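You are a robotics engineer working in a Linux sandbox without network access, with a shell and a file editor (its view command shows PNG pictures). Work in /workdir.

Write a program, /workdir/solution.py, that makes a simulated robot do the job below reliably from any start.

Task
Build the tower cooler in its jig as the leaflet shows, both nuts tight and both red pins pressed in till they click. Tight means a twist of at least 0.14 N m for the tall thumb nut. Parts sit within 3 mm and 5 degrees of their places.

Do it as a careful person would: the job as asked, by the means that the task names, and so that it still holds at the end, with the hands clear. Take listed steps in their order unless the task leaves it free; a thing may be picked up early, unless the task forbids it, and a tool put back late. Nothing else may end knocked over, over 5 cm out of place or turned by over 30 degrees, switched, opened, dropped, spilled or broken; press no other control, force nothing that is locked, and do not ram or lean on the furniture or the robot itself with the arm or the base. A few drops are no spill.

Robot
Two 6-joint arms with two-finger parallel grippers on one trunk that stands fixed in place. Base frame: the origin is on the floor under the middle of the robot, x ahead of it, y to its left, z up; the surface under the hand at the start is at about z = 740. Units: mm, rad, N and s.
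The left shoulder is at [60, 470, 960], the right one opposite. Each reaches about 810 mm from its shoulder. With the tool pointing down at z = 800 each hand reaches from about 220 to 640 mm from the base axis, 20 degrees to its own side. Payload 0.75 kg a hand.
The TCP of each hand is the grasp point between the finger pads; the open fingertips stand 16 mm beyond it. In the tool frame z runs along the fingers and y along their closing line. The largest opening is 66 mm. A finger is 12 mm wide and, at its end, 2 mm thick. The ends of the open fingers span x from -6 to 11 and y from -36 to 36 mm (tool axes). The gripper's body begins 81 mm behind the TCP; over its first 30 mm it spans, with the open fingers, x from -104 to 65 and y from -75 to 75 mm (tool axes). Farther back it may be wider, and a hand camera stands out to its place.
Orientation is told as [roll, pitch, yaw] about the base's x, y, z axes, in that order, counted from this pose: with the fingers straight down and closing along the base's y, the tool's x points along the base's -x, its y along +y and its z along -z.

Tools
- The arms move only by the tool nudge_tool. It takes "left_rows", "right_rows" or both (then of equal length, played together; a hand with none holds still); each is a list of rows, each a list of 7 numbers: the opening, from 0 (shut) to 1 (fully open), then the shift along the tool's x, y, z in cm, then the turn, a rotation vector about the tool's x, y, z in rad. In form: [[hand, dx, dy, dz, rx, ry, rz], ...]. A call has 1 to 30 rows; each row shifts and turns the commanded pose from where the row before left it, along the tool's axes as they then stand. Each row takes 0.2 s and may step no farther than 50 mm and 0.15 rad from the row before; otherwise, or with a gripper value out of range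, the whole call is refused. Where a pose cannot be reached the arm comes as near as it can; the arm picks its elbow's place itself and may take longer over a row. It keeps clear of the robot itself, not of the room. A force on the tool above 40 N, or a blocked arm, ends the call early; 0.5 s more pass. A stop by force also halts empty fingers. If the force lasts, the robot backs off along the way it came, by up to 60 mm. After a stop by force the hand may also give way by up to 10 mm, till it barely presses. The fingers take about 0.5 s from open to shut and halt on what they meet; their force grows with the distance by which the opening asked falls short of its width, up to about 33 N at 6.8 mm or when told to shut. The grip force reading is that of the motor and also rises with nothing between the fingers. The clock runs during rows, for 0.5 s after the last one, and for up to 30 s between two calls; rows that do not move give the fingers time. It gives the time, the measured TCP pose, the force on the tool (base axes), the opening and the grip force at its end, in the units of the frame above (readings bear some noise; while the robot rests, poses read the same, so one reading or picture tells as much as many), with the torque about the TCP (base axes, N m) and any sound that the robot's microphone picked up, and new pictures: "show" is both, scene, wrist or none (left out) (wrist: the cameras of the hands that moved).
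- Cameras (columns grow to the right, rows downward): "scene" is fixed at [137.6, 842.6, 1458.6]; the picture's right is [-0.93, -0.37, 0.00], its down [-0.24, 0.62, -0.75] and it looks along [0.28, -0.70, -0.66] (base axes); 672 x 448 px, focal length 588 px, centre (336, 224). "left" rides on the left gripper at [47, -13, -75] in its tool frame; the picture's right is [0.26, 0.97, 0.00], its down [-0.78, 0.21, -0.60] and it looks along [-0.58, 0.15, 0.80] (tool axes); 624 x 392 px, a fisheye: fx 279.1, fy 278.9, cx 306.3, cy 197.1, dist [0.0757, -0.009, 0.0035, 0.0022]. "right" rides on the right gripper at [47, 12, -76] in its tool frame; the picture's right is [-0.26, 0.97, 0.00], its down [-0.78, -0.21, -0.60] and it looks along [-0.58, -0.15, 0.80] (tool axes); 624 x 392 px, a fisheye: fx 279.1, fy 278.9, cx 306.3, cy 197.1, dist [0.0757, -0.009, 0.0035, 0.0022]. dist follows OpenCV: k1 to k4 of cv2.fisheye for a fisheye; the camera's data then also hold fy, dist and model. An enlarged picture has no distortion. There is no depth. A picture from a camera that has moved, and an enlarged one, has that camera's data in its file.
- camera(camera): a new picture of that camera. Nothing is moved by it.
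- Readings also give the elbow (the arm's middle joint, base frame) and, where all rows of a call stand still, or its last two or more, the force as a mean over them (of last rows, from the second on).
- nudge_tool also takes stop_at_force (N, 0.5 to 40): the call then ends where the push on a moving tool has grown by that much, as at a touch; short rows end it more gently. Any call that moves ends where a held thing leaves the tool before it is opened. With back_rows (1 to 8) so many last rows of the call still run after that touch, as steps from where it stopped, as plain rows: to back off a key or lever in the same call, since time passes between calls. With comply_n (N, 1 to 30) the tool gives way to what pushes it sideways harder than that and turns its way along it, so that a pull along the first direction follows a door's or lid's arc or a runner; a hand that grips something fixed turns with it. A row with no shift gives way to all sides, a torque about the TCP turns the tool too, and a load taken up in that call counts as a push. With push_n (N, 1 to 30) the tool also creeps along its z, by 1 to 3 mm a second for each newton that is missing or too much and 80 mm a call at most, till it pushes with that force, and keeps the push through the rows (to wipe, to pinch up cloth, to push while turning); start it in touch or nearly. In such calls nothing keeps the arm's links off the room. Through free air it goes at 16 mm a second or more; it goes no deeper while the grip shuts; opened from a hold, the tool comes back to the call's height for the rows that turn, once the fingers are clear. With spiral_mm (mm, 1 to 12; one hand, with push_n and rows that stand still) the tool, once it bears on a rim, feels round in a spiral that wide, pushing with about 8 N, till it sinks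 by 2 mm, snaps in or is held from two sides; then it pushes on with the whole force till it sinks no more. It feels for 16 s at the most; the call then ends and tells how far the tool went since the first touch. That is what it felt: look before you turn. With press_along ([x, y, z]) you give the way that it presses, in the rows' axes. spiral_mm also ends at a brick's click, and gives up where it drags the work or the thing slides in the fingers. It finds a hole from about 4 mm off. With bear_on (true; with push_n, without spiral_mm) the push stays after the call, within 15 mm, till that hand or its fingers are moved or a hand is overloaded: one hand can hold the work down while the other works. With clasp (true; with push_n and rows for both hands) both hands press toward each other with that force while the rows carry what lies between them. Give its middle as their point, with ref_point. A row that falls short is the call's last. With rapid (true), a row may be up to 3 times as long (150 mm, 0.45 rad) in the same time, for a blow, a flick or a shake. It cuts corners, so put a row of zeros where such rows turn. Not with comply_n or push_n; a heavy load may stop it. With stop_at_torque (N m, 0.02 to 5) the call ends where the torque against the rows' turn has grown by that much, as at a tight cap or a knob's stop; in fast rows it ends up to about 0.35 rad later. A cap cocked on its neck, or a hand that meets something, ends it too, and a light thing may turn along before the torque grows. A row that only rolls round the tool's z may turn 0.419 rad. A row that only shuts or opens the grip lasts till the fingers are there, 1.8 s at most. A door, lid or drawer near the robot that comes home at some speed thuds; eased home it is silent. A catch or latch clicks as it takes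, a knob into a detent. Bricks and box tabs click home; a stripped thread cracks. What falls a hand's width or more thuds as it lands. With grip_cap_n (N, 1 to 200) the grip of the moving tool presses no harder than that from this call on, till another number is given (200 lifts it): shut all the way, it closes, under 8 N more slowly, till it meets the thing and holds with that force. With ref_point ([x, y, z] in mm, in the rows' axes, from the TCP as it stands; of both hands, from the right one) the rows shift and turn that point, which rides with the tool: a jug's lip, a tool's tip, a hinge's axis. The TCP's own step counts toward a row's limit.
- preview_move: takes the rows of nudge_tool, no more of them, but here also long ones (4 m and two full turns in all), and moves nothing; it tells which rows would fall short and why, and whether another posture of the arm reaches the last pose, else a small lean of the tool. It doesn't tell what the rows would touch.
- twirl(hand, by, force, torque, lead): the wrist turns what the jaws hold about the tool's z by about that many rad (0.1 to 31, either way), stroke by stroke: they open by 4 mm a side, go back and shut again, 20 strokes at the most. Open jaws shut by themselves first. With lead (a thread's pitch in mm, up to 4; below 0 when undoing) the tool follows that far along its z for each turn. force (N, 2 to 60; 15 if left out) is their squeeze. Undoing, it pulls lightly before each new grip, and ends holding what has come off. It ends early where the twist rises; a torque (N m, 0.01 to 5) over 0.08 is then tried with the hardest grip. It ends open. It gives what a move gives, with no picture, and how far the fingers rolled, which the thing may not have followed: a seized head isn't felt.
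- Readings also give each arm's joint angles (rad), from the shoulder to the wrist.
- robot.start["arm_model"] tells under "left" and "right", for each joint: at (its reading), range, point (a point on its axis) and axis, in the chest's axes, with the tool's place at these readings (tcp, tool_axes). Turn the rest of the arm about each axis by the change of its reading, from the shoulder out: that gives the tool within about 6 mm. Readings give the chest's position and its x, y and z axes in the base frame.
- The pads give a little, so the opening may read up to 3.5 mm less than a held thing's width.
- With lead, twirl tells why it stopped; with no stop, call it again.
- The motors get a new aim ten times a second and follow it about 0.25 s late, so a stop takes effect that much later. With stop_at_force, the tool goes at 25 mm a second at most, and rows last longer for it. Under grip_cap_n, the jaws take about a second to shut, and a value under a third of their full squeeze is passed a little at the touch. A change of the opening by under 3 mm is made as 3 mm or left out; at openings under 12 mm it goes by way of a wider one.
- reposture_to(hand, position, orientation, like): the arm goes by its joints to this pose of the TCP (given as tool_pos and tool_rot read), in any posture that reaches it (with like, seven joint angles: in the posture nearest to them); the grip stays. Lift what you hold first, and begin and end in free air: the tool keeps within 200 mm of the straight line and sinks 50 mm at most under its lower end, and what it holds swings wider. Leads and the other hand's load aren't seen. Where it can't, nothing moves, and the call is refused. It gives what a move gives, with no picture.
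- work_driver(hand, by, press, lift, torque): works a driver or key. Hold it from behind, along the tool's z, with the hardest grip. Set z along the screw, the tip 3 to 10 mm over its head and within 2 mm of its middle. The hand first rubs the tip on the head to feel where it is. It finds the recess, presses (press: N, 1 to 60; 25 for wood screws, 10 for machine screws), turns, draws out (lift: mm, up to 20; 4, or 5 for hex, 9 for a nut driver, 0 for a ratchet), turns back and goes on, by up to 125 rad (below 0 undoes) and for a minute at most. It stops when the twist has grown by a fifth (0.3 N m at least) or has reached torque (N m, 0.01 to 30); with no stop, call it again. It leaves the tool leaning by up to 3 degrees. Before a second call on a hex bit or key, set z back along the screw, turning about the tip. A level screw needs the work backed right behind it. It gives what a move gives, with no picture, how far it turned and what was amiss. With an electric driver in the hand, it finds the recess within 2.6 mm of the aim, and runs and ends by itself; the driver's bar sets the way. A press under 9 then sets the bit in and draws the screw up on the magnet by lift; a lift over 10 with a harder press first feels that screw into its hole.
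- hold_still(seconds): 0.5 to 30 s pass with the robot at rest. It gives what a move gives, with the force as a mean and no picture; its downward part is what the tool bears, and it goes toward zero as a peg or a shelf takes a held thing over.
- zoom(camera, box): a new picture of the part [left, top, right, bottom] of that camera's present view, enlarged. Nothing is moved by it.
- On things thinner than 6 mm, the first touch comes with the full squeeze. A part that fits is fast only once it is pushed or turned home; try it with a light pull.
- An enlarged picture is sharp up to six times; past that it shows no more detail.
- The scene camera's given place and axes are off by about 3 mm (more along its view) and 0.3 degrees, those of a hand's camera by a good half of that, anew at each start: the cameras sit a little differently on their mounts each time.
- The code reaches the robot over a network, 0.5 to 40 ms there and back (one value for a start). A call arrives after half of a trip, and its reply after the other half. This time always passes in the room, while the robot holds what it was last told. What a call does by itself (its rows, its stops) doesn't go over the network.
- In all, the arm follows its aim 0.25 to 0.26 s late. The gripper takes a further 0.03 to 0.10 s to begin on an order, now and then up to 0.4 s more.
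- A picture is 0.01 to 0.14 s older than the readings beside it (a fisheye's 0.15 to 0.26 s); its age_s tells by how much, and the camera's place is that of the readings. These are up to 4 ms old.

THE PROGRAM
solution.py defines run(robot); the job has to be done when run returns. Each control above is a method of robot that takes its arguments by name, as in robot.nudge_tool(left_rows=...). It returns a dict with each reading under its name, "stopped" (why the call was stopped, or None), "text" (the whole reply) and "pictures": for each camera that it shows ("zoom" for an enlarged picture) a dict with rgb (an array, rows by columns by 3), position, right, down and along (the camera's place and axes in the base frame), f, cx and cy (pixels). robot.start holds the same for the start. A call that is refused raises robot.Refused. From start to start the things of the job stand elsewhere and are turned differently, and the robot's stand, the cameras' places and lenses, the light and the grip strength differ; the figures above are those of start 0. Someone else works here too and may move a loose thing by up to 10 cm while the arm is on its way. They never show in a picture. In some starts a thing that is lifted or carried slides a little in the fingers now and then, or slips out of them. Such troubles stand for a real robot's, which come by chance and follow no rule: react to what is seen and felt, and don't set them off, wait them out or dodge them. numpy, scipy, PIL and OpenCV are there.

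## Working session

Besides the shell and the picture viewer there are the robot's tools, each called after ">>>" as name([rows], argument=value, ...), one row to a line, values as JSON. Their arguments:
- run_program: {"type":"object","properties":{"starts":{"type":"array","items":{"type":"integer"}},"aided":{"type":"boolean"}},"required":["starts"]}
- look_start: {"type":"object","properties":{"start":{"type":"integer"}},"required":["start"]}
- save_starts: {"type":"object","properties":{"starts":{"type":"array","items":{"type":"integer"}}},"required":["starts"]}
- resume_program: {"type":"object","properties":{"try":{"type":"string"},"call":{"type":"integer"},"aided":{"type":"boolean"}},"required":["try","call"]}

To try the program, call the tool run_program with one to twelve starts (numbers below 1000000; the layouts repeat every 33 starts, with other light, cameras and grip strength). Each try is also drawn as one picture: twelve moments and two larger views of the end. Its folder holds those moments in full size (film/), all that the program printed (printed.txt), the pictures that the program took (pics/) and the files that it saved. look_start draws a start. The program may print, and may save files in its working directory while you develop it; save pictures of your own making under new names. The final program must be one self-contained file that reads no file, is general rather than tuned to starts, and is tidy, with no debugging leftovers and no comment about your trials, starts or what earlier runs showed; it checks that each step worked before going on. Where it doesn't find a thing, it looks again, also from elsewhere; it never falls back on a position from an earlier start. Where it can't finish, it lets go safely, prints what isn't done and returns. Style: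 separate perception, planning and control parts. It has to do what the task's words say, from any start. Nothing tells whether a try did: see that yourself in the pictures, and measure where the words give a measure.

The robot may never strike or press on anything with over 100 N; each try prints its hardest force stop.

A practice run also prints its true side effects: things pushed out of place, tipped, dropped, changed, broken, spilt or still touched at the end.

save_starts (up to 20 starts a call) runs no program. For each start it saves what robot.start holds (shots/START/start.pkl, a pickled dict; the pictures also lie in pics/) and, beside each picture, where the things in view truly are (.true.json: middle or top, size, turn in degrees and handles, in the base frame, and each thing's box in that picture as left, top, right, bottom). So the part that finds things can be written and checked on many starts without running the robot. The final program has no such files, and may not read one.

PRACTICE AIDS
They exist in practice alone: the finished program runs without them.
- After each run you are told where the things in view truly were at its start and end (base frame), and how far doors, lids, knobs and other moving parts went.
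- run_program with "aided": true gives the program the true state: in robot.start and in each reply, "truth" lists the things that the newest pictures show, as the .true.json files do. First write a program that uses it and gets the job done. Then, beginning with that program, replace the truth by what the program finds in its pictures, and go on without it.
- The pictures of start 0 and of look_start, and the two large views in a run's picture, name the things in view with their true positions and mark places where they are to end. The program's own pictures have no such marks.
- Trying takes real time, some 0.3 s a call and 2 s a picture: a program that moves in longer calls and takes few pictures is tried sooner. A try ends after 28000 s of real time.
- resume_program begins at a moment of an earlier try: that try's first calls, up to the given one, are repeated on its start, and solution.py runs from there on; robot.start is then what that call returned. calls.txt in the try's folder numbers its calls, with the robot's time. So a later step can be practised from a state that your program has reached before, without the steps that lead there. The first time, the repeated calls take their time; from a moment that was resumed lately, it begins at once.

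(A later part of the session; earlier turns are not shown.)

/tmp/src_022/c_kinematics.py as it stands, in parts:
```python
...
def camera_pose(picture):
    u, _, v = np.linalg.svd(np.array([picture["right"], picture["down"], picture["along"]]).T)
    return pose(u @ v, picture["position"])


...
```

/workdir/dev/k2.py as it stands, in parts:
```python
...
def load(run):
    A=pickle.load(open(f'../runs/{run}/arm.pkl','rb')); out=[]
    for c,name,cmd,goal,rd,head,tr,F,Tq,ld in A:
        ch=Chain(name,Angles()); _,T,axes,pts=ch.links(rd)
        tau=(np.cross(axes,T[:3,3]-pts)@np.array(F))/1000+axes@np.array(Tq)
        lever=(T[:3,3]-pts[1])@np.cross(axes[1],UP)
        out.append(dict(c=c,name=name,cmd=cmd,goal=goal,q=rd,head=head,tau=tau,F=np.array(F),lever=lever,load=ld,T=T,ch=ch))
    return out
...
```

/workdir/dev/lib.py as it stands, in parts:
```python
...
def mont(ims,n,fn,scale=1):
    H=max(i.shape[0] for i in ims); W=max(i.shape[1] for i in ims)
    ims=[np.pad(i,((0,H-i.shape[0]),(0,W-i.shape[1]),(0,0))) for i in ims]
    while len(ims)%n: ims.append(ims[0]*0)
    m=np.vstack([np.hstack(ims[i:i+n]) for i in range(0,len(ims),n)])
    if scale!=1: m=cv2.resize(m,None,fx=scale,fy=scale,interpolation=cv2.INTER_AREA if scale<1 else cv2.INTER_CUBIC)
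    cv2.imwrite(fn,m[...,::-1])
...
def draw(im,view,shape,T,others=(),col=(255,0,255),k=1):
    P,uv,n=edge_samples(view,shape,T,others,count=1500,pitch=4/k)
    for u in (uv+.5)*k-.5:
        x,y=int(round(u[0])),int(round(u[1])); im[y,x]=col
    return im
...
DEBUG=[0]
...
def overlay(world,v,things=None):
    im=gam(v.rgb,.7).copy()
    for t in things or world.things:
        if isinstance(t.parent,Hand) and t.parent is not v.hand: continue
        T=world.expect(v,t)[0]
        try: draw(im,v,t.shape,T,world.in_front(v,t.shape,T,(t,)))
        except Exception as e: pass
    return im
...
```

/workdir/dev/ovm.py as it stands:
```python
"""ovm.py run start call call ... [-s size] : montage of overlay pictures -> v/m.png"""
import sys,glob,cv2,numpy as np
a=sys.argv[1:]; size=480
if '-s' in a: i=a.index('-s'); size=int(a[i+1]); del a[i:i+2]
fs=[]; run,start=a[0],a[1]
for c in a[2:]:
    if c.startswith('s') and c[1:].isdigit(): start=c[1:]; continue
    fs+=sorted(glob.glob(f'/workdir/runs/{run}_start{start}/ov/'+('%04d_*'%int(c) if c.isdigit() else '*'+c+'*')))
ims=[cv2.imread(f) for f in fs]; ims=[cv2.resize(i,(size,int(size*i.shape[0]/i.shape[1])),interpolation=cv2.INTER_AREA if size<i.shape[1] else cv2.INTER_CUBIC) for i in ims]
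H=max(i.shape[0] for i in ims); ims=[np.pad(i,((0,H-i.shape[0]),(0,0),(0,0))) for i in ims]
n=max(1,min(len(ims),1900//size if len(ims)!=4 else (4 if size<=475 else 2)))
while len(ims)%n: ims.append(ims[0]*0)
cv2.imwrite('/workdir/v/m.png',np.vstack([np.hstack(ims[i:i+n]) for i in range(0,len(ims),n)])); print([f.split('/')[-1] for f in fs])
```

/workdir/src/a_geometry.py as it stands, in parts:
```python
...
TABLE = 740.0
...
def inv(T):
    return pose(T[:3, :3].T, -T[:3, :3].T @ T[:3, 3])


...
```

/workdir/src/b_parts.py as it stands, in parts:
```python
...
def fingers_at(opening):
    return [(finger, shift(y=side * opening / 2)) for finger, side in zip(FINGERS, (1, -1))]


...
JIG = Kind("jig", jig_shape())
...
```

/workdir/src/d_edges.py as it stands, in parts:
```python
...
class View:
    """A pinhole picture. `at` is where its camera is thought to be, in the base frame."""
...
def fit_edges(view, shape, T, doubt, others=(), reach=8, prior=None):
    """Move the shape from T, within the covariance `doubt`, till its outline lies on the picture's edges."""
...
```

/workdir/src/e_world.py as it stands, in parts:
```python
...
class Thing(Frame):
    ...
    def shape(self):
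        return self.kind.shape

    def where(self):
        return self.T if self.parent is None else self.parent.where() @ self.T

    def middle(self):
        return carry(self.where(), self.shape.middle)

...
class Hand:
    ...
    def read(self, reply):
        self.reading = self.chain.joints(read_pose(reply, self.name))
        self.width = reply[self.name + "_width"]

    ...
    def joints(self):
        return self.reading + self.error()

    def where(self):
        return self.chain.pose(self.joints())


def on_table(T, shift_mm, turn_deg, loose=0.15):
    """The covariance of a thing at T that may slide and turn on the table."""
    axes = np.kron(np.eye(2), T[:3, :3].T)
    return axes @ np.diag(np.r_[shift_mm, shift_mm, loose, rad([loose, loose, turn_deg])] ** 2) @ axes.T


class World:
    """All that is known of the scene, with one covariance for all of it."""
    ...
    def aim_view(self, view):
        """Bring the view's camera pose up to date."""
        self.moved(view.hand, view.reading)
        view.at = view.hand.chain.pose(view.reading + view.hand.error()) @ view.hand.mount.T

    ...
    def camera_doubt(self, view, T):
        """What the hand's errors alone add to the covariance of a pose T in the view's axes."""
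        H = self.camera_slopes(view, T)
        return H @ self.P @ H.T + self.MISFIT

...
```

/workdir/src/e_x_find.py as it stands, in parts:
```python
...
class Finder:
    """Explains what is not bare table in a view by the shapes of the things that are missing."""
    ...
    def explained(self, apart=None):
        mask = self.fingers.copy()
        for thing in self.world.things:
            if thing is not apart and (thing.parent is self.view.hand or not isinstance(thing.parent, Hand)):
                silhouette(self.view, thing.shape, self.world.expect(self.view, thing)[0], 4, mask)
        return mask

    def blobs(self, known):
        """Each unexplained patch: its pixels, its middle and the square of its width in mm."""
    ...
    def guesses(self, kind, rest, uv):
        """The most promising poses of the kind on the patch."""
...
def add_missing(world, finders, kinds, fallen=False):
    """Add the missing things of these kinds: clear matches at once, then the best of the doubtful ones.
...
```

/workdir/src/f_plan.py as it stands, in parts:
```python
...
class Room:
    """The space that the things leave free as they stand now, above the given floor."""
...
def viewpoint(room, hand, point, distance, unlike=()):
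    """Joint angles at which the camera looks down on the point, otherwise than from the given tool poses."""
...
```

```bash
cd /workdir; cat runs/024_start8/pics/006_zoom.json | head -c 600; echo; cat > dev/r8.py <<'E'
exec(open('/workdir/dev/lib.py').read())
import json
DEBUG[0]=1
start=pickle.load(open('/workdir/shots/8/start.pkl','rb'))
ims=[]
for n in ('006','008','011'):
    world=World(start); hand=world.hands[0]
    pic=json.load(open(f'/workdir/runs/024_start8/pics/{n}_zoom.json')); pic['rgb']=cv2.imread(f'/workdir/runs/024_start8/pics/{n}_zoom.png')[...,::-1].copy()
    v=View(pic,None); v.hand,v.reading=hand,hand.chain.joints(camera_pose(pic)@inv(hand.given_mount))
    v.screens=[(shape,inv(hand.mount.T)@T,2.0) for shape,T in fingers_at(66)]
    hand.reading=v.reading; world.aim_view(v)
    f=Finder(world,v); print(n); add_missing(world,[f],[JIG]); print([t.T[:3,3] for t in world.things])
    ims.append(overlay(world,v))
    if world.things:
        room=Room(world,(),TABLE+125)
        print(viewpoint(room,hand,world.things[0].middle(),280,[hand.where()]))
mont(ims,3,'/workdir/v/m.png',.7)
E
python3 dev/r8.py
```

```text
{"position": [382.8, 80.8, 1155.4], "right": [-0.7344, 0.6566, -0.1714], "down": [0.5735, 0.7356, 0.3605], "along": [0.3629, 0.1665, -0.9168], "f": 384.5, "cx": 345.7, "cy": 500.8, "age_s": 0.222}
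006
blob [205. 300.] 13841 jig 0.43 0.43 [ 514. -103.]
blob [517. 417.] 4374 jig 0.15 0.25 [390. 204.]
[]
008
[]
011
blob [421. 554.] 5585 jig 0.52 0.52 [867.  31.]
[array([872.11,  29.81, 740.  ])]
None
```

```bash
cd /workdir; for d in runs/022_start* runs/024_start*; do echo -n "$d: "; grep "blob.* jig " $d/log.txt | sed 's/  */ /g' | awk '{printf "%s %s %s %s %s| ", $1,$(NF-3),$(NF-2),$(NF-1),$NF}' | cut -c1-230; echo; done
```

```text
runs/022_start0: [5 0.77 0.77 [460. 56.]| [22 0.63 0.66 [461. 61.]| 

runs/022_start1: [5 0.72 0.72 [460. -97.]| [23 0.72 [ 469. -114.]| 

runs/022_start10: [5 0.69 0.69 [458. 20.]| [23 0.72 0.72 [459. 8.]| 

runs/022_start16: [5 0.73 0.74 [504. -14.]| [23 0.71 0.71 [506. -4.]| 

runs/022_start17: [5 0.68 0.68 [458. 148.]| [23 0.68 0.68 [468. 152.]| 

runs/022_start2: [5 0.72 0.72 [468. -58.]| [23 0.65 0.65 [461. -56.]| 

runs/022_start4: [5 0.7 0.7 [463. -84.]| [23 0.67 [ 466. -102.]| 

runs/022_start7: [5 0.67 0.67 [417. -13.]| [22 0.56 0.64 [407. 9.]| 

runs/022_start8: [5 0.42 [ 516. -100.]| [7 0.48 [ 526. -102.]| [9 0.47 0.47 [866. 30.]| [11 0.47 [ 529. -110.]| [11 0.32 [ 578. -305.]| [13 0.39 [ 774. -188.]| [13 0.58 [ 507. -122.]| [13 0.33 [ 533. -338.]| [30 0.78 [ 511. -147.]| 

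runs/022_start9: [5 0.71 0.71 [409. -59.]| [23 0.59 0.67 [417. -49.]| 

runs/024_start0: [5 0.77 0.77 [457. 58.]| [22 0.61 0.64 [463. 61.]| 

runs/024_start1: [5 0.72 0.72 [460. -97.]| [23 0.7 [ 468. -109.]| 

runs/024_start10: [5 0.71 0.71 [458. 20.]| [23 0.71 0.71 [460. 8.]| 

runs/024_start16: [5 0.73 0.74 [509. -16.]| [23 0.71 0.71 [506. -3.]| 

runs/024_start17: [5 0.67 0.67 [454. 145.]| [22 0.67 0.67 [468. 152.]| 

runs/024_start2: [5 0.72 0.72 [468. -58.]| [23 0.66 0.66 [461. -56.]| 

runs/024_start4: [5 0.71 0.71 [466. -87.]| [23 0.68 0.68 [465. -96.]| 

runs/024_start5: [5 0.68 0.68 [449. -16.]| [23 0.69 0.71 [452. 20.]| 

runs/024_start8: [5 0.43 [ 514. -103.]| [5 0.15 0.25 [390. 204.]| [9 0.52 0.52 [867. 31.]| 

runs/024_start9: [5 0.71 0.71 [409. -59.]| [23 0.58 0.65 [412. -49.]| 
```

```bash
cd /workdir; cat src/d_edges.py; cat > /tmp/r.py <<'E'
exec(open('/workdir/dev/r8.py').read().split("for n in")[0])
n='006'
world=World(start); hand=world.hands[0]
pic=json.load(open(f'/workdir/runs/024_start8/pics/{n}_zoom.json')); pic['rgb']=cv2.imread(f'/workdir/runs/024_start8/pics/{n}_zoom.png')[...,::-1].copy()
v=View(pic,None); v.hand,v.reading=hand,hand.chain.joints(camera_pose(pic)@inv(hand.given_mount))
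v.screens=[(shape,inv(hand.mount.T)@T,2.0) for shape,T in fingers_at(66)]
hand.reading=v.reading; world.aim_view(v)
f=Finder(world,v); known=f.explained(); uv,area=f.blobs(known)[0]
for W in f.guesses(JIG,JIG.rests[0],uv):
    T=inv(v.at)@W; doubt=world.camera_doubt(v,T)+on_table(W,4,8)
    fit=fit_edges(v,JIG.shape,T,doubt,[],max(6,.15*JIG.shape.radius*v.f/T[2,3]))
    fit2=fit_edges(v,JIG.shape,fit.T,doubt,[],10)
    print(W[:3,3],np.degrees(np.arctan2(W[1,0],W[0,0])),fit.score,fit2.score)
    im=gam(v.rgb,1.3).copy(); draw(im,v,JIG.shape,T,col=(0,200,0)); draw(im,v,JIG.shape,fit.T); ims.append(im[180:400,100:320])
mont(ims,3,'/workdir/v/m.png',2)
E
python3 /tmp/r.py; grep -m2 -A1 "left \[" runs/022_start8/log.txt
```

```text
# =====================================================================================
# Perception: fitting shapes to the edges of a picture
# =====================================================================================

class View:
    """A pinhole picture. `at` is where its camera is thought to be, in the base frame."""

    BINS = 8

    def __init__(self, picture, at):
        self.rgb = picture["rgb"]
        self.f, self.centre = picture["f"], np.array([picture["cx"], picture["cy"]]) - 0.5
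        self.size = np.array(self.rgb.shape[1::-1])
        self.at = at
        self.screens = []
        self.tone = cv2.GaussianBlur(np.sqrt((self.rgb.astype(np.float32) + 6) / 261), (0, 0), 0.8)
        self._maps = {}

    def pixels(self, points):
        """Where points, given in the camera's axes, show."""
        return points[..., :2] / np.maximum(points[..., 2:], 1.0) * self.f + self.centre

    def project(self, points):
        return self.pixels(carry(inv(self.at), points))

    def inside(self, uv, border=3):
        return ((uv > border) & (uv < self.size - 1 - border)).all(-1)

    def on_level(self, uv, z):
        """The point at height z that shows at the pixel."""
        ray = np.insert((np.asarray(uv, float) - self.centre) / self.f, 2, 1.0, axis=-1) @ self.at[:3, :3].T
        return self.at[:3, 3] + ray * (z - self.at[2, 3]) / np.minimum(ray[..., 2:], -0.05)

    def edge_maps(self, scale):
        """For each edge direction, how clearly such an edge passes near each coarse pixel."""
        if scale not in self._maps:
            tone = cv2.resize(self.tone, None, fx=1 / scale, fy=1 / scale, interpolation=cv2.INTER_AREA)
            gx, gy = (cv2.Sobel(tone, cv2.CV_32F, *d, scale=1 / 8) for d in ((1, 0), (0, 1)))
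            c, s = (gx * gx - gy * gy).sum(2), 2 * (gx * gy).sum(2)
            power = np.hypot(c, s) + 1e-9
            clear = power / (power + 0.035 ** 2)
            maps = []
            for a in np.arange(self.BINS) * 2 * np.pi / self.BINS:
                agree = np.maximum((c * np.float32(np.cos(a)) + s * np.float32(np.sin(a))) / power, 0)
                response = cv2.GaussianBlur(clear * agree ** 3, (0, 0), 0.8)
                maps.append(response - 0.6 * cv2.GaussianBlur(response, (0, 0), 4))
            self._maps[scale] = np.array(maps)
        return self._maps[scale]


def edge_samples(view, shape, T, others=(), count=500, pitch=3.0):
    """Points on the shape's visible outline (its own axes), their pixels and the edge normals.

    T is the shape's pose in the camera's axes; `others` lists (shape, pose, margin) in those axes."""
    eye = inv(T)[:3, 3]
    pieces = shape.outline(eye)
    ends = carry(T, pieces)
    length = np.linalg.norm(np.diff(view.pixels(ends), axis=1)[:, 0], axis=1)
    length = np.minimum(length, 1500) * (ends[..., 2].min(1) > 15)
    total = np.cumsum(length)
    marks = np.arange(0.5, total[-1], max(pitch, total[-1] / (3 * count)))
    index = np.searchsorted(total, marks)
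    t = 1 - (total[index] - marks) / length[index]
    along = pieces[index, 1] - pieces[index, 0]
    points = pieces[index, 0] + t[:, None] * along
    seen = carry(T, points)
    uv = view.pixels(seen)
    keep = np.flatnonzero(view.inside(uv))
    keep = keep[~shape.hides(eye, points[keep])]
    for other, U, margin in (*view.screens, *others):
        if len(keep):
            back = inv(U)
            keep = keep[~other.hides(back[:3, 3], carry(back, seen[keep]), margin)]
    if len(keep) > count:
        keep = keep[np.linspace(0, len(keep) - 1, count).astype(int)]
    tangent = unit(view.pixels(carry(T, points[keep] + 0.01 * unit(along[keep]))) - uv[keep])
    return points[keep], uv[keep], tangent[:, ::-1] * (1, -1)


def edge_peaks(view, uv, normals, reach, most=4):
    """The offsets and strengths of the clearest edges across each sample."""
    offsets = np.arange(-reach - 2, reach + 3, dtype=float)
    profile = 0
    for side in (-1.3, 0, 1.3):
        at = (uv + side * normals[:, ::-1] * (1, -1))[:, None] + offsets[:, None] * normals[:, None]
        profile = profile + cv2.remap(view.tone, at.astype(np.float32), None, cv2.INTER_LINEAR,
                                      borderMode=cv2.BORDER_REPLICATE)
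    slope = np.linalg.norm(profile[:, 2:] - profile[:, :-2], axis=2) / 6
    before, here, after = slope[:, :-2], slope[:, 1:-1], slope[:, 2:]
    strength = np.where((here > before) & (here >= after), here, 0)
    place = offsets[2:-2] + np.clip(0.5 * (before - after) / np.minimum(before - 2 * here + after, -1e-6), -.5, .5)
    best = np.argsort(-strength, axis=1)[:, :most]
    strength = np.take_along_axis(strength, best, 1) ** 2
    return np.take_along_axis(place, best, 1), strength / (strength + 0.02 ** 2)


def edge_slopes(view, T, points, normals):
    """How far each sample moves across its edge for a small step of the shape."""
    seen = carry(T, points)
    g = np.c_[normals, -(normals * seen[:, :2]).sum(1) / seen[:, 2]] * view.f / seen[:, 2:] @ T[:3, :3]
    return np.c_[g, np.cross(points, g)]


class Fit:
    """A fitted pose in the camera's axes, what the picture tells of it, and how well it matches."""

    def __init__(self, T, info=None, score=0.0, samples=0):
        self.T, self.score, self.samples = T, score, samples
        self.info = np.zeros((6, 6)) if info is None else info


def fit_edges(view, shape, T, doubt, others=(), reach=8, prior=None):
    """Move the shape from T, within the covariance `doubt`, till its outline lies on the picture's edges."""
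    prior = T if prior is None else prior
    pull = np.linalg.inv(doubt)
    for window in [r for r in (24, 12, 6) if r < 1.5 * reach] + [3]:
        points, uv, normals = edge_samples(view, shape, T, others)
        if len(points) < 12:
            return Fit(T)
        place, strength = edge_peaks(view, uv, normals, window + 1)
        for sigma in window * np.array([0.6, 0.45, 0.33, 0.25, 0.25]):
            moved = ((view.pixels(carry(T, points)) - uv) * normals).sum(1)
            miss = place - moved[:, None]
            weight = strength * np.exp(-0.5 * (miss / sigma) ** 2)
            share = weight / (weight.sum(1, keepdims=True) + 0.15)
            J = edge_slopes(view, T, points, normals)
            trust = min(1.0, 60 / len(points)) / max(sigma, 0.75) ** 2
            info = J.T @ (J * share.sum(1)[:, None]) * trust
            push = J.T @ (share * miss).sum(1) * trust
            T = T @ step(np.linalg.solve(info + pull, push - pull @ gap(prior, T)))
    return Fit(T, info, float((strength * np.exp(-0.5 * (miss / 1.1) ** 2)).max(1).mean()), len(points))


def slide_match(view, uv, normals, reach, scale):
    """The best shift of the samples within reach (pixels) on the coarse edge maps, and its score."""
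    maps = view.edge_maps(scale)
    r = int(np.ceil(reach / scale))
    bins = np.round(np.arctan2(normals[:, 1], normals[:, 0]) * view.BINS / np.pi).astype(int) % view.BINS
    xy = np.round((uv + 0.5) / scale - 0.5).astype(int)
    lo, hi = xy.min(0) - r, xy.max(0) + r + 1
    size = np.array(maps.shape[:0:-1])
    a, b = np.maximum(lo, 0), np.minimum(hi, size)
    patch = np.zeros((view.BINS, *(hi - lo)[::-1]), np.float32)
    patch[:, a[1] - lo[1]:b[1] - lo[1], a[0] - lo[0]:b[0] - lo[0]] = maps[:, a[1]:b[1], a[0]:b[0]]
    windows = np.lib.stride_tricks.sliding_window_view(patch, (2 * r + 1, 2 * r + 1), (1, 2))
    total = windows[bins, xy[:, 1] - lo[1] - r, xy[:, 0] - lo[0] - r].mean(0)
    row, col = np.unravel_index(total.argmax(), total.shape)
    return np.array([col - r, row - r]) * scale, float(total[row, col])


def seek(view, shape, T, doubt, others=(), start=None, most=200):
    """Find the shape within the covariance about T: coarsely first, up to `most` pixels from the start."""
    start = T if start is None else start
    points, uv, normals = edge_samples(view, shape, start, others, 200)
    if len(points) < 12:
        return Fit(T)
    J = edge_slopes(view, start, points, normals)
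    reach = min(3 * np.sqrt(np.percentile(np.einsum("ij,jk,ik->i", J, doubt, J), 90)), most)
    if reach > 8:
        slide, _ = slide_match(view, uv, normals, reach, 2 if reach < 30 else 4)
        weight = 20 / len(points)
        start = start @ step(np.linalg.solve(weight * J.T @ J + np.linalg.inv(doubt), weight * J.T @ (normals @ slide)))
    return fit_edges(view, shape, start, doubt, others, min(reach, 12), T)
[ 514.26 -103.39  740.  ] -5.0 0.42708977281607857 0.6392424302379062
[ 516.99 -101.17  740.  ] 169.99999999999997 0.40840217214675784 0.6204226201338825
[44 73] left [-2.85 -0.63  0.22  7.81 -1.14  0.79] [ 1.   1.3 -1.3  0.2  0.   0. ]
[44 73] right [-0.08  0.28 -0.57 -0.89 -0.37  2.18] [-1.   1.3 -3.1  0.  -0.2 -0.1]
```

View /workdir/v/m.png

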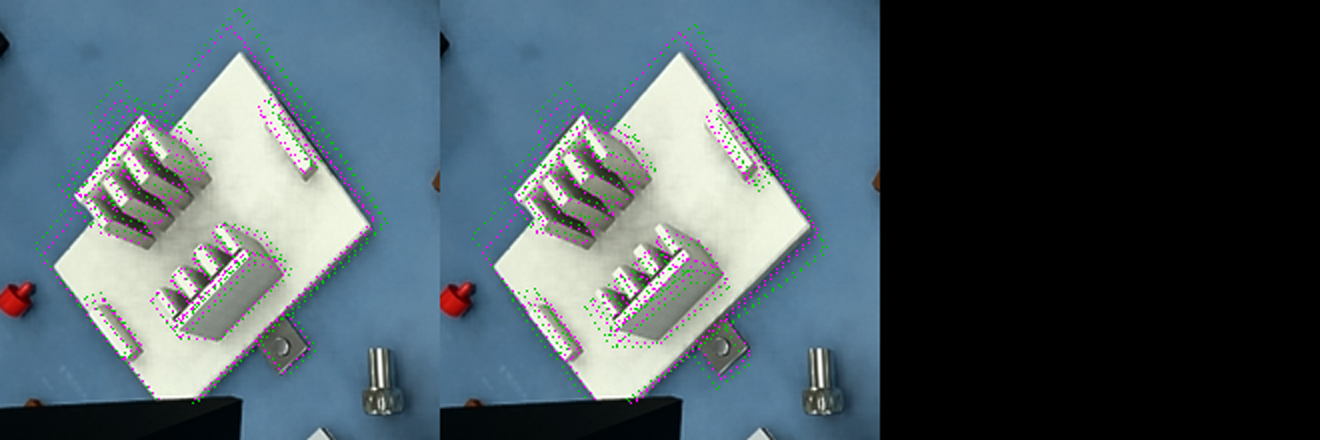

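```bash
cd /workdir; dev/wr 024 10 | tail -12; dev/lg 024 10 | sed -n '/^\[377/,/CHECKPOINT 7/p' | grep -v wrung | head -70
```

```text
:L0.064/20.7 4.67:L0.007/20.7 5.0:L0.017/20.7 5.33:L0.051/20.4 5.67:L0.031/20.7 6.0:L0.031/20.4 6.33:L0.001/20.7! 6.67:0.2/20.7 6.67:0.18/20.7 6.67:0.153/20.7 6.67:0.075/21.1 6.67:L0.095/20.7 6.67:L0.118/20.7 6.67:0.19/2
1.1 6.67:0.098/21.1 6.67:0.069/20.7 6.67:0.144/21.1 6.67:0.176/21.1 6.67:0.103/21.1 6.67:0.075/21.1 6.67:L0.082/20.7 6.67:L0.135/20.7 6.67:0.155/21.1 6.67:0.084/21.1 6.67:0.048/21.1 6.67:0.189/20.7 6.67:0.243/21.1 6.67:0
.193/20.7 
[329 477] seated fit 0.63 189 [-0.1 0.4 -0.6 -1.2 -0.7 0.4]
[330 477] CHECKPOINT 6 call 330 cpu 36 wall 544
[377 538] seated fit 0.71 212 [-0.2 0.1 6.5 0.2 0.4 -0. ]
[377 538] stroke 29.5 587 2 4.668298003112985
[377 538] screw right 29.999999999999996 19.100034990447718
0.0:L0.096/21.8 0.08:L0.061/21.8 0.17:L0.086/21.8 0.25:L0.132/21.8 0.33:0.063/20.7 0.33:0.071/20.7 0.33:0.125/20.7 0.33:0.127/21.1 0.33:L0.145/21.4 0.33:L0.207/21.4 0.33:0.13/21.4 0.33:0.119/21.4 0.33:0.135/21.4 0.33:0.1
53/20.7 0.33:0.162/20.7 0.33:0.106/20.7 0.33:0.159/21.4 0.33:L0.094/21.4 0.33:L0.212/21.4 0.33:0.126/21.4 0.33:0.152/21.4 0.33:0.122/21.8 
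[428 599] seated fit 0.43 178 [ 1. -0.3 -0.4 -1.6 -0.6 1.9]
[429 599] CHECKPOINT 7 call 429 cpu 57 wall 696
[377 538] jig fit 0.62 287 [461.53 -5.12 740.06]
[377 538] seated fit 0.71 212 [-0.2 0.1 6.5 0.2 0.4 -0. ]
[377 538] stroke 29.5 587 2 4.668298003112985
[377 538] screw right 29.999999999999996 19.100034990447718
[379 545] jig fit 0.67 280 [461.56 -5.12 740.06]
[379 545] pick fit thumb nut 0.34 229 [0. 0. 0. 0. 0. 0.]
[380 546] eased [-0.25 -1.87 2.59] 0.0
[381 547] eased [-1.23 -2.73 1.65] 0.7
[382 548] eased [-0.47 -1.19 0.63] 1.0
[383 548] eased [-0.78 0.03 0.65] -0.1
[384 549] eased [1.45 0.92 1.53] 1.0
[385 550] eased [1.27 0.79 3.22] 1.1
[386 551] centre [ 2.09 -0.28 -1.94] [-0.03 0. -0.17 -0.01 0.1 0. ] [ 0.11 1.81 0.89 -0.14 -0.28 -0.1 ]
[387 552] centre [-0.69 0.61 2.14] [-0.05 0. 0.01 -0.01 -0.15 0. ] [ 0.1 1.67 0.47 -0.04 0.2 0.5 ]
[388 553] centre [-0.61 1.06 0.95] [-0.07 0. 0.1 -0.02 -0.18 0. ] [ 0.08 1.75 0.36 0.08 0.08 -0.72]
[389 554] centre [-0.95 0.42 1.29] [-0.08 0. 0.21 -0.02 -0.27 0. ] [0.07 1.7 0.3 0.15 0.19 0.55]
[390 555] centre [-1.29 0.9 1.52] [-0.08 0. 0.35 -0.02 -0.33 0. ] [ 0.08 1.65 0.25 0.07 0.11 -0.32]
[391 557] centre [-1.65 -0.3 1.19] [-0.07 0. 0.45 -0.01 -0.35 0. ] [ 0.09 1.67 0.14 -0.11 0.08 0.83]
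[392 558] centre [ 0.38 -0.62 -1.21] [-0.06 0. 0.35 -0.01 -0.23 0. ] [ 0.05 1.78 0.32 0.01 0. -0.56]
[393 559] centre [ 0.94 0.24 -0.04] [-0.07 0. 0.34 -0.01 -0.32 0. ] [ 0.1 1.54 0.71 -0.03 -0.1 0.46]
[395 563] centre [ 0.89 -0.2 0.05] [-0.07 0. 0.35 -0.01 -0.42 0. ] [ 0.07 1.56 0.64 -0.03 0.08 0.81]
[397 566] centre [ 0.95 -0.17 -1.84] [-0.06 0. 0.18 -0.01 -0.24 0. ] [ 0.04 1.58 1.01 0.05 -0.5 0.45]
[399 569] centre [-0.52 0.32 1.03] [-0.07 0. 0.27 -0.01 -0.34 0. ] [0.07 1.61 0.48 0.07 0.08 0.76]
[401 572] centre [-0.86 -0.45 0.4 ] [-0.05 0. 0.31 -0.01 -0.32 0. ] [ 0.01 1.66 0.42 0.06 -0.03 0.71]
[405 577] centre [-1.33 0.31 2.98] [-0.05 0. 0.58 -0. -0.63 0. ] [ 0.08 1.54 0.06 -0.09 0.56 -0.1 ]
[409 581] centre [-0.36 -0.13 0.06] [-0.05 0. 0.58 -0. -0.6 0. ] [ 0.06 1.55 0.43 -0.07 0.03 0.53]
[413 585] centre [-0.66 -0.37 0.69] [-0.03 0. 0.64 0. -0.65 0. ] [ 0.03 1.57 0.24 -0.08 0.22 0.77]
[417 589] centre [-0.44 0.04 0.87] [-0.03 0. 0.72 0.01 -0.74 0. ] [ 0.05 1.53 0.22 -0.08 0.3 -0.3 ]
[421 593] centre [-0.84 0.26 1.04] [-0.04 0. 0.81 0.01 -0.8 0. ] [ 0.06 1.37 0.47 -0.07 -0.01 0.69]
[425 597] twists [0.13 0.21 0.13 0.16 0.21 0.15]
[428 599] jig fit 0.65 302 [461.59 -5.12 740.07]
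[428 599] seated fit 0.43 178 [ 1. -0.3 -0.4 -1.6 -0.6 1.9]
[429 599] CHECKPOINT 7 call 429 cpu 57 wall 696
```

```bash
cd /workdir; for s in 0 1 2 4 16; do echo == $s; dev/lg 024 $s | grep -B4 -A1 "TROUBLE Misplaced('the \(thumb\|bridge\|copper\|fan\)" | grep -v "eased\|jig fit\|^--" | cut -c1-130; done | head -90
```

```text
== 0
[302 419] CHECKPOINT 6 call 302 cpu 33 wall 508
[302 419] MOVE thumb nut [ 682.74 -379.74 751. ] right relay 6.0 lean 15.0 90.0
[305 431] widely 0.26 0.33
[305 431] pick fit thumb nut 0.33 383 [0. 0. 0. 0. 0. 0.]
[305 431] TROUBLE Misplaced('the thumb nut is not where it was')
[309 436] MOVE thumb nut [ 680.7 -387.39 756.3 ] right relay 5.3 lean 30.0 30.0
[311 443] pick fit thumb nut 0.15 433 [0. 0. 0. 0. 0. 0.]
[311 443] TROUBLE Misplaced('the thumb nut is not where it was')
[315 449] MOVE thumb nut [ 681.29 -382.25 750.99] right relay 6.1 lean 15.0 90.0
== 1
[189 231] gripped 0.0 19.5 [-0.8 -0.7 1. 0.2 0.1 -0.3]
[191 233] TROUBLE Misplaced('the bridge is not where it was')
[322 426] pick fit thumb nut 0.65 368 [-0.7 -0.5 2.3 1.3 3.9 1.5]
[326 430] gripped 0.0 18.9 [ -1.8 -4.5 -26.3 1.1 -1.4 1.5]
[328 432] TROUBLE Misplaced('the thumb nut is not where it was')
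[332 437] MOVE thumb nut [ 404.08 -220.15 750.99] right direct 7.4 lean 29.0 65.0
[334 442] pick fit thumb nut 0.64 374 [-0.8 -0.3 -0.3 1.8 4.5 -4.8]
[338 445] gripped 0.0 20.1 [ -2.3 -2.1 -17.8 0.9 -0.6 0.9]
[340 447] TROUBLE Misplaced('the thumb nut is not where it was')
[344 453] MOVE thumb nut [ 424.48 -222.97 751. ] right relay 4.5 lean 15.0 90.0
[792 992] gripped 43.0 24.9 [-2. -0.6 1.9 0.2 -0.4 -0.4]
[794 994] TROUBLE Misplaced('the fan is not where it was')
== 2
[195 240] seated fit 0.58 490 [ 0.2 1.2 -0.3 1.4 -0.5 0.2]
[196 240] CHECKPOINT 5 call 196 cpu 27 wall 302
[196 240] MOVE thumb nut [ 316.38 -432.74 751.01] right direct 6.1 lean 30.0 60.0
[198 245] pick fit thumb nut 0.19 377 [0. 0. 0. 0. 0. 0.]
[198 245] TROUBLE Misplaced('the thumb nut is not where it was')
== 4
[186 221] seated fit 0.6 500 [-0. -0.7 0.2 0.8 -0.7 0.2]
[187 221] CHECKPOINT 5 call 187 cpu 25 wall 280
[187 221] MOVE thumb nut [ 438.77 -406.44 751. ] right direct 6.4 lean 33.0 60.0
[189 226] pick fit thumb nut 0.02 346 [0. 0. 0. 0. 0. 0.]
[189 226] TROUBLE Misplaced('the thumb nut is not where it was')
[489 671] gripped 0.0 19.1 [-0.8 0. 1.1 0.1 0.1 0.2]
[491 674] TROUBLE Misplaced('the copper pack is not where it was')
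[496 684] plate [345. -76.] aluminium pack -> copper pack [[-0.5, 1.0]]
== 16
[190 228] gripped 0.0 24.7 [-0.8 -0.3 0.1 0.1 -0.3 0.2]
[192 230] TROUBLE Misplaced('the bridge is not where it was')
[471 838] wiped [ -6.95 -28.45 -10.63] [-7. -0.9 0.9]
[476 848] MOVE thumb nut [ 655.07 -401.41 756.3 ] right direct 18.9 lean 31.0 31.0
[478 855] pick fit thumb nut 0.21 338 [0. 0. 0. 0. 0. 0.]
[478 855] TROUBLE Misplaced('the thumb nut is not where it was')
[502 915] DRAG thumb nut [ 653.7 -403.53 751. ] right [-27.93 -10.94 0. ] 7.999999999999981
[504 949] pick fit thumb nut 0.26 412 [0. 0. 0. 0. 0. 0.]
[504 949] TROUBLE Misplaced('the thumb nut is not where it was')
[510 960] DRAG thumb nut [ 654.88 -401.72 751. ] right [-27.9 -11.02 0. ] 11.999999999999988
```

```bash
cd /workdir; dev/lg 024 1 | sed -n '/^\[320/,/^\[340/p' | grep "eased\|gripped\|MOVE" | cut -c1-100; python3 dev/ovm.py 024 0 305 309 311 317 s1 322 334 s16 366 478 -s 420
```

```text
[320 422] MOVE thumb nut [ 403.68 -223.46 750.99] right direct 7.3 lean 29.0 65.0
[324 428] eased [1.62 4.19 7.25] 10.7
[325 429] eased [ 2.32 8.67 12.55] 17.7
[326 430] gripped 0.0 18.9 [ -1.8 -4.5 -26.3 1.1 -1.4 1.5]
[332 437] MOVE thumb nut [ 404.08 -220.15 750.99] right direct 7.4 lean 29.0 65.0
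[336 444] eased [0.93 2.93 1.17] 2.3
[337 444] eased [0.95 5.04 4.48] 8.9
[338 445] gripped 0.0 20.1 [ -2.3 -2.1 -17.8 0.9 -0.6 0.9]
['0305_pick6.jpg', '0309_scan7.jpg', '0311_pick8.jpg', '0317_pick0.jpg', '0322_pick3.jpg', '0334_pick5.jpg', '0478_pick9.jpg']
```

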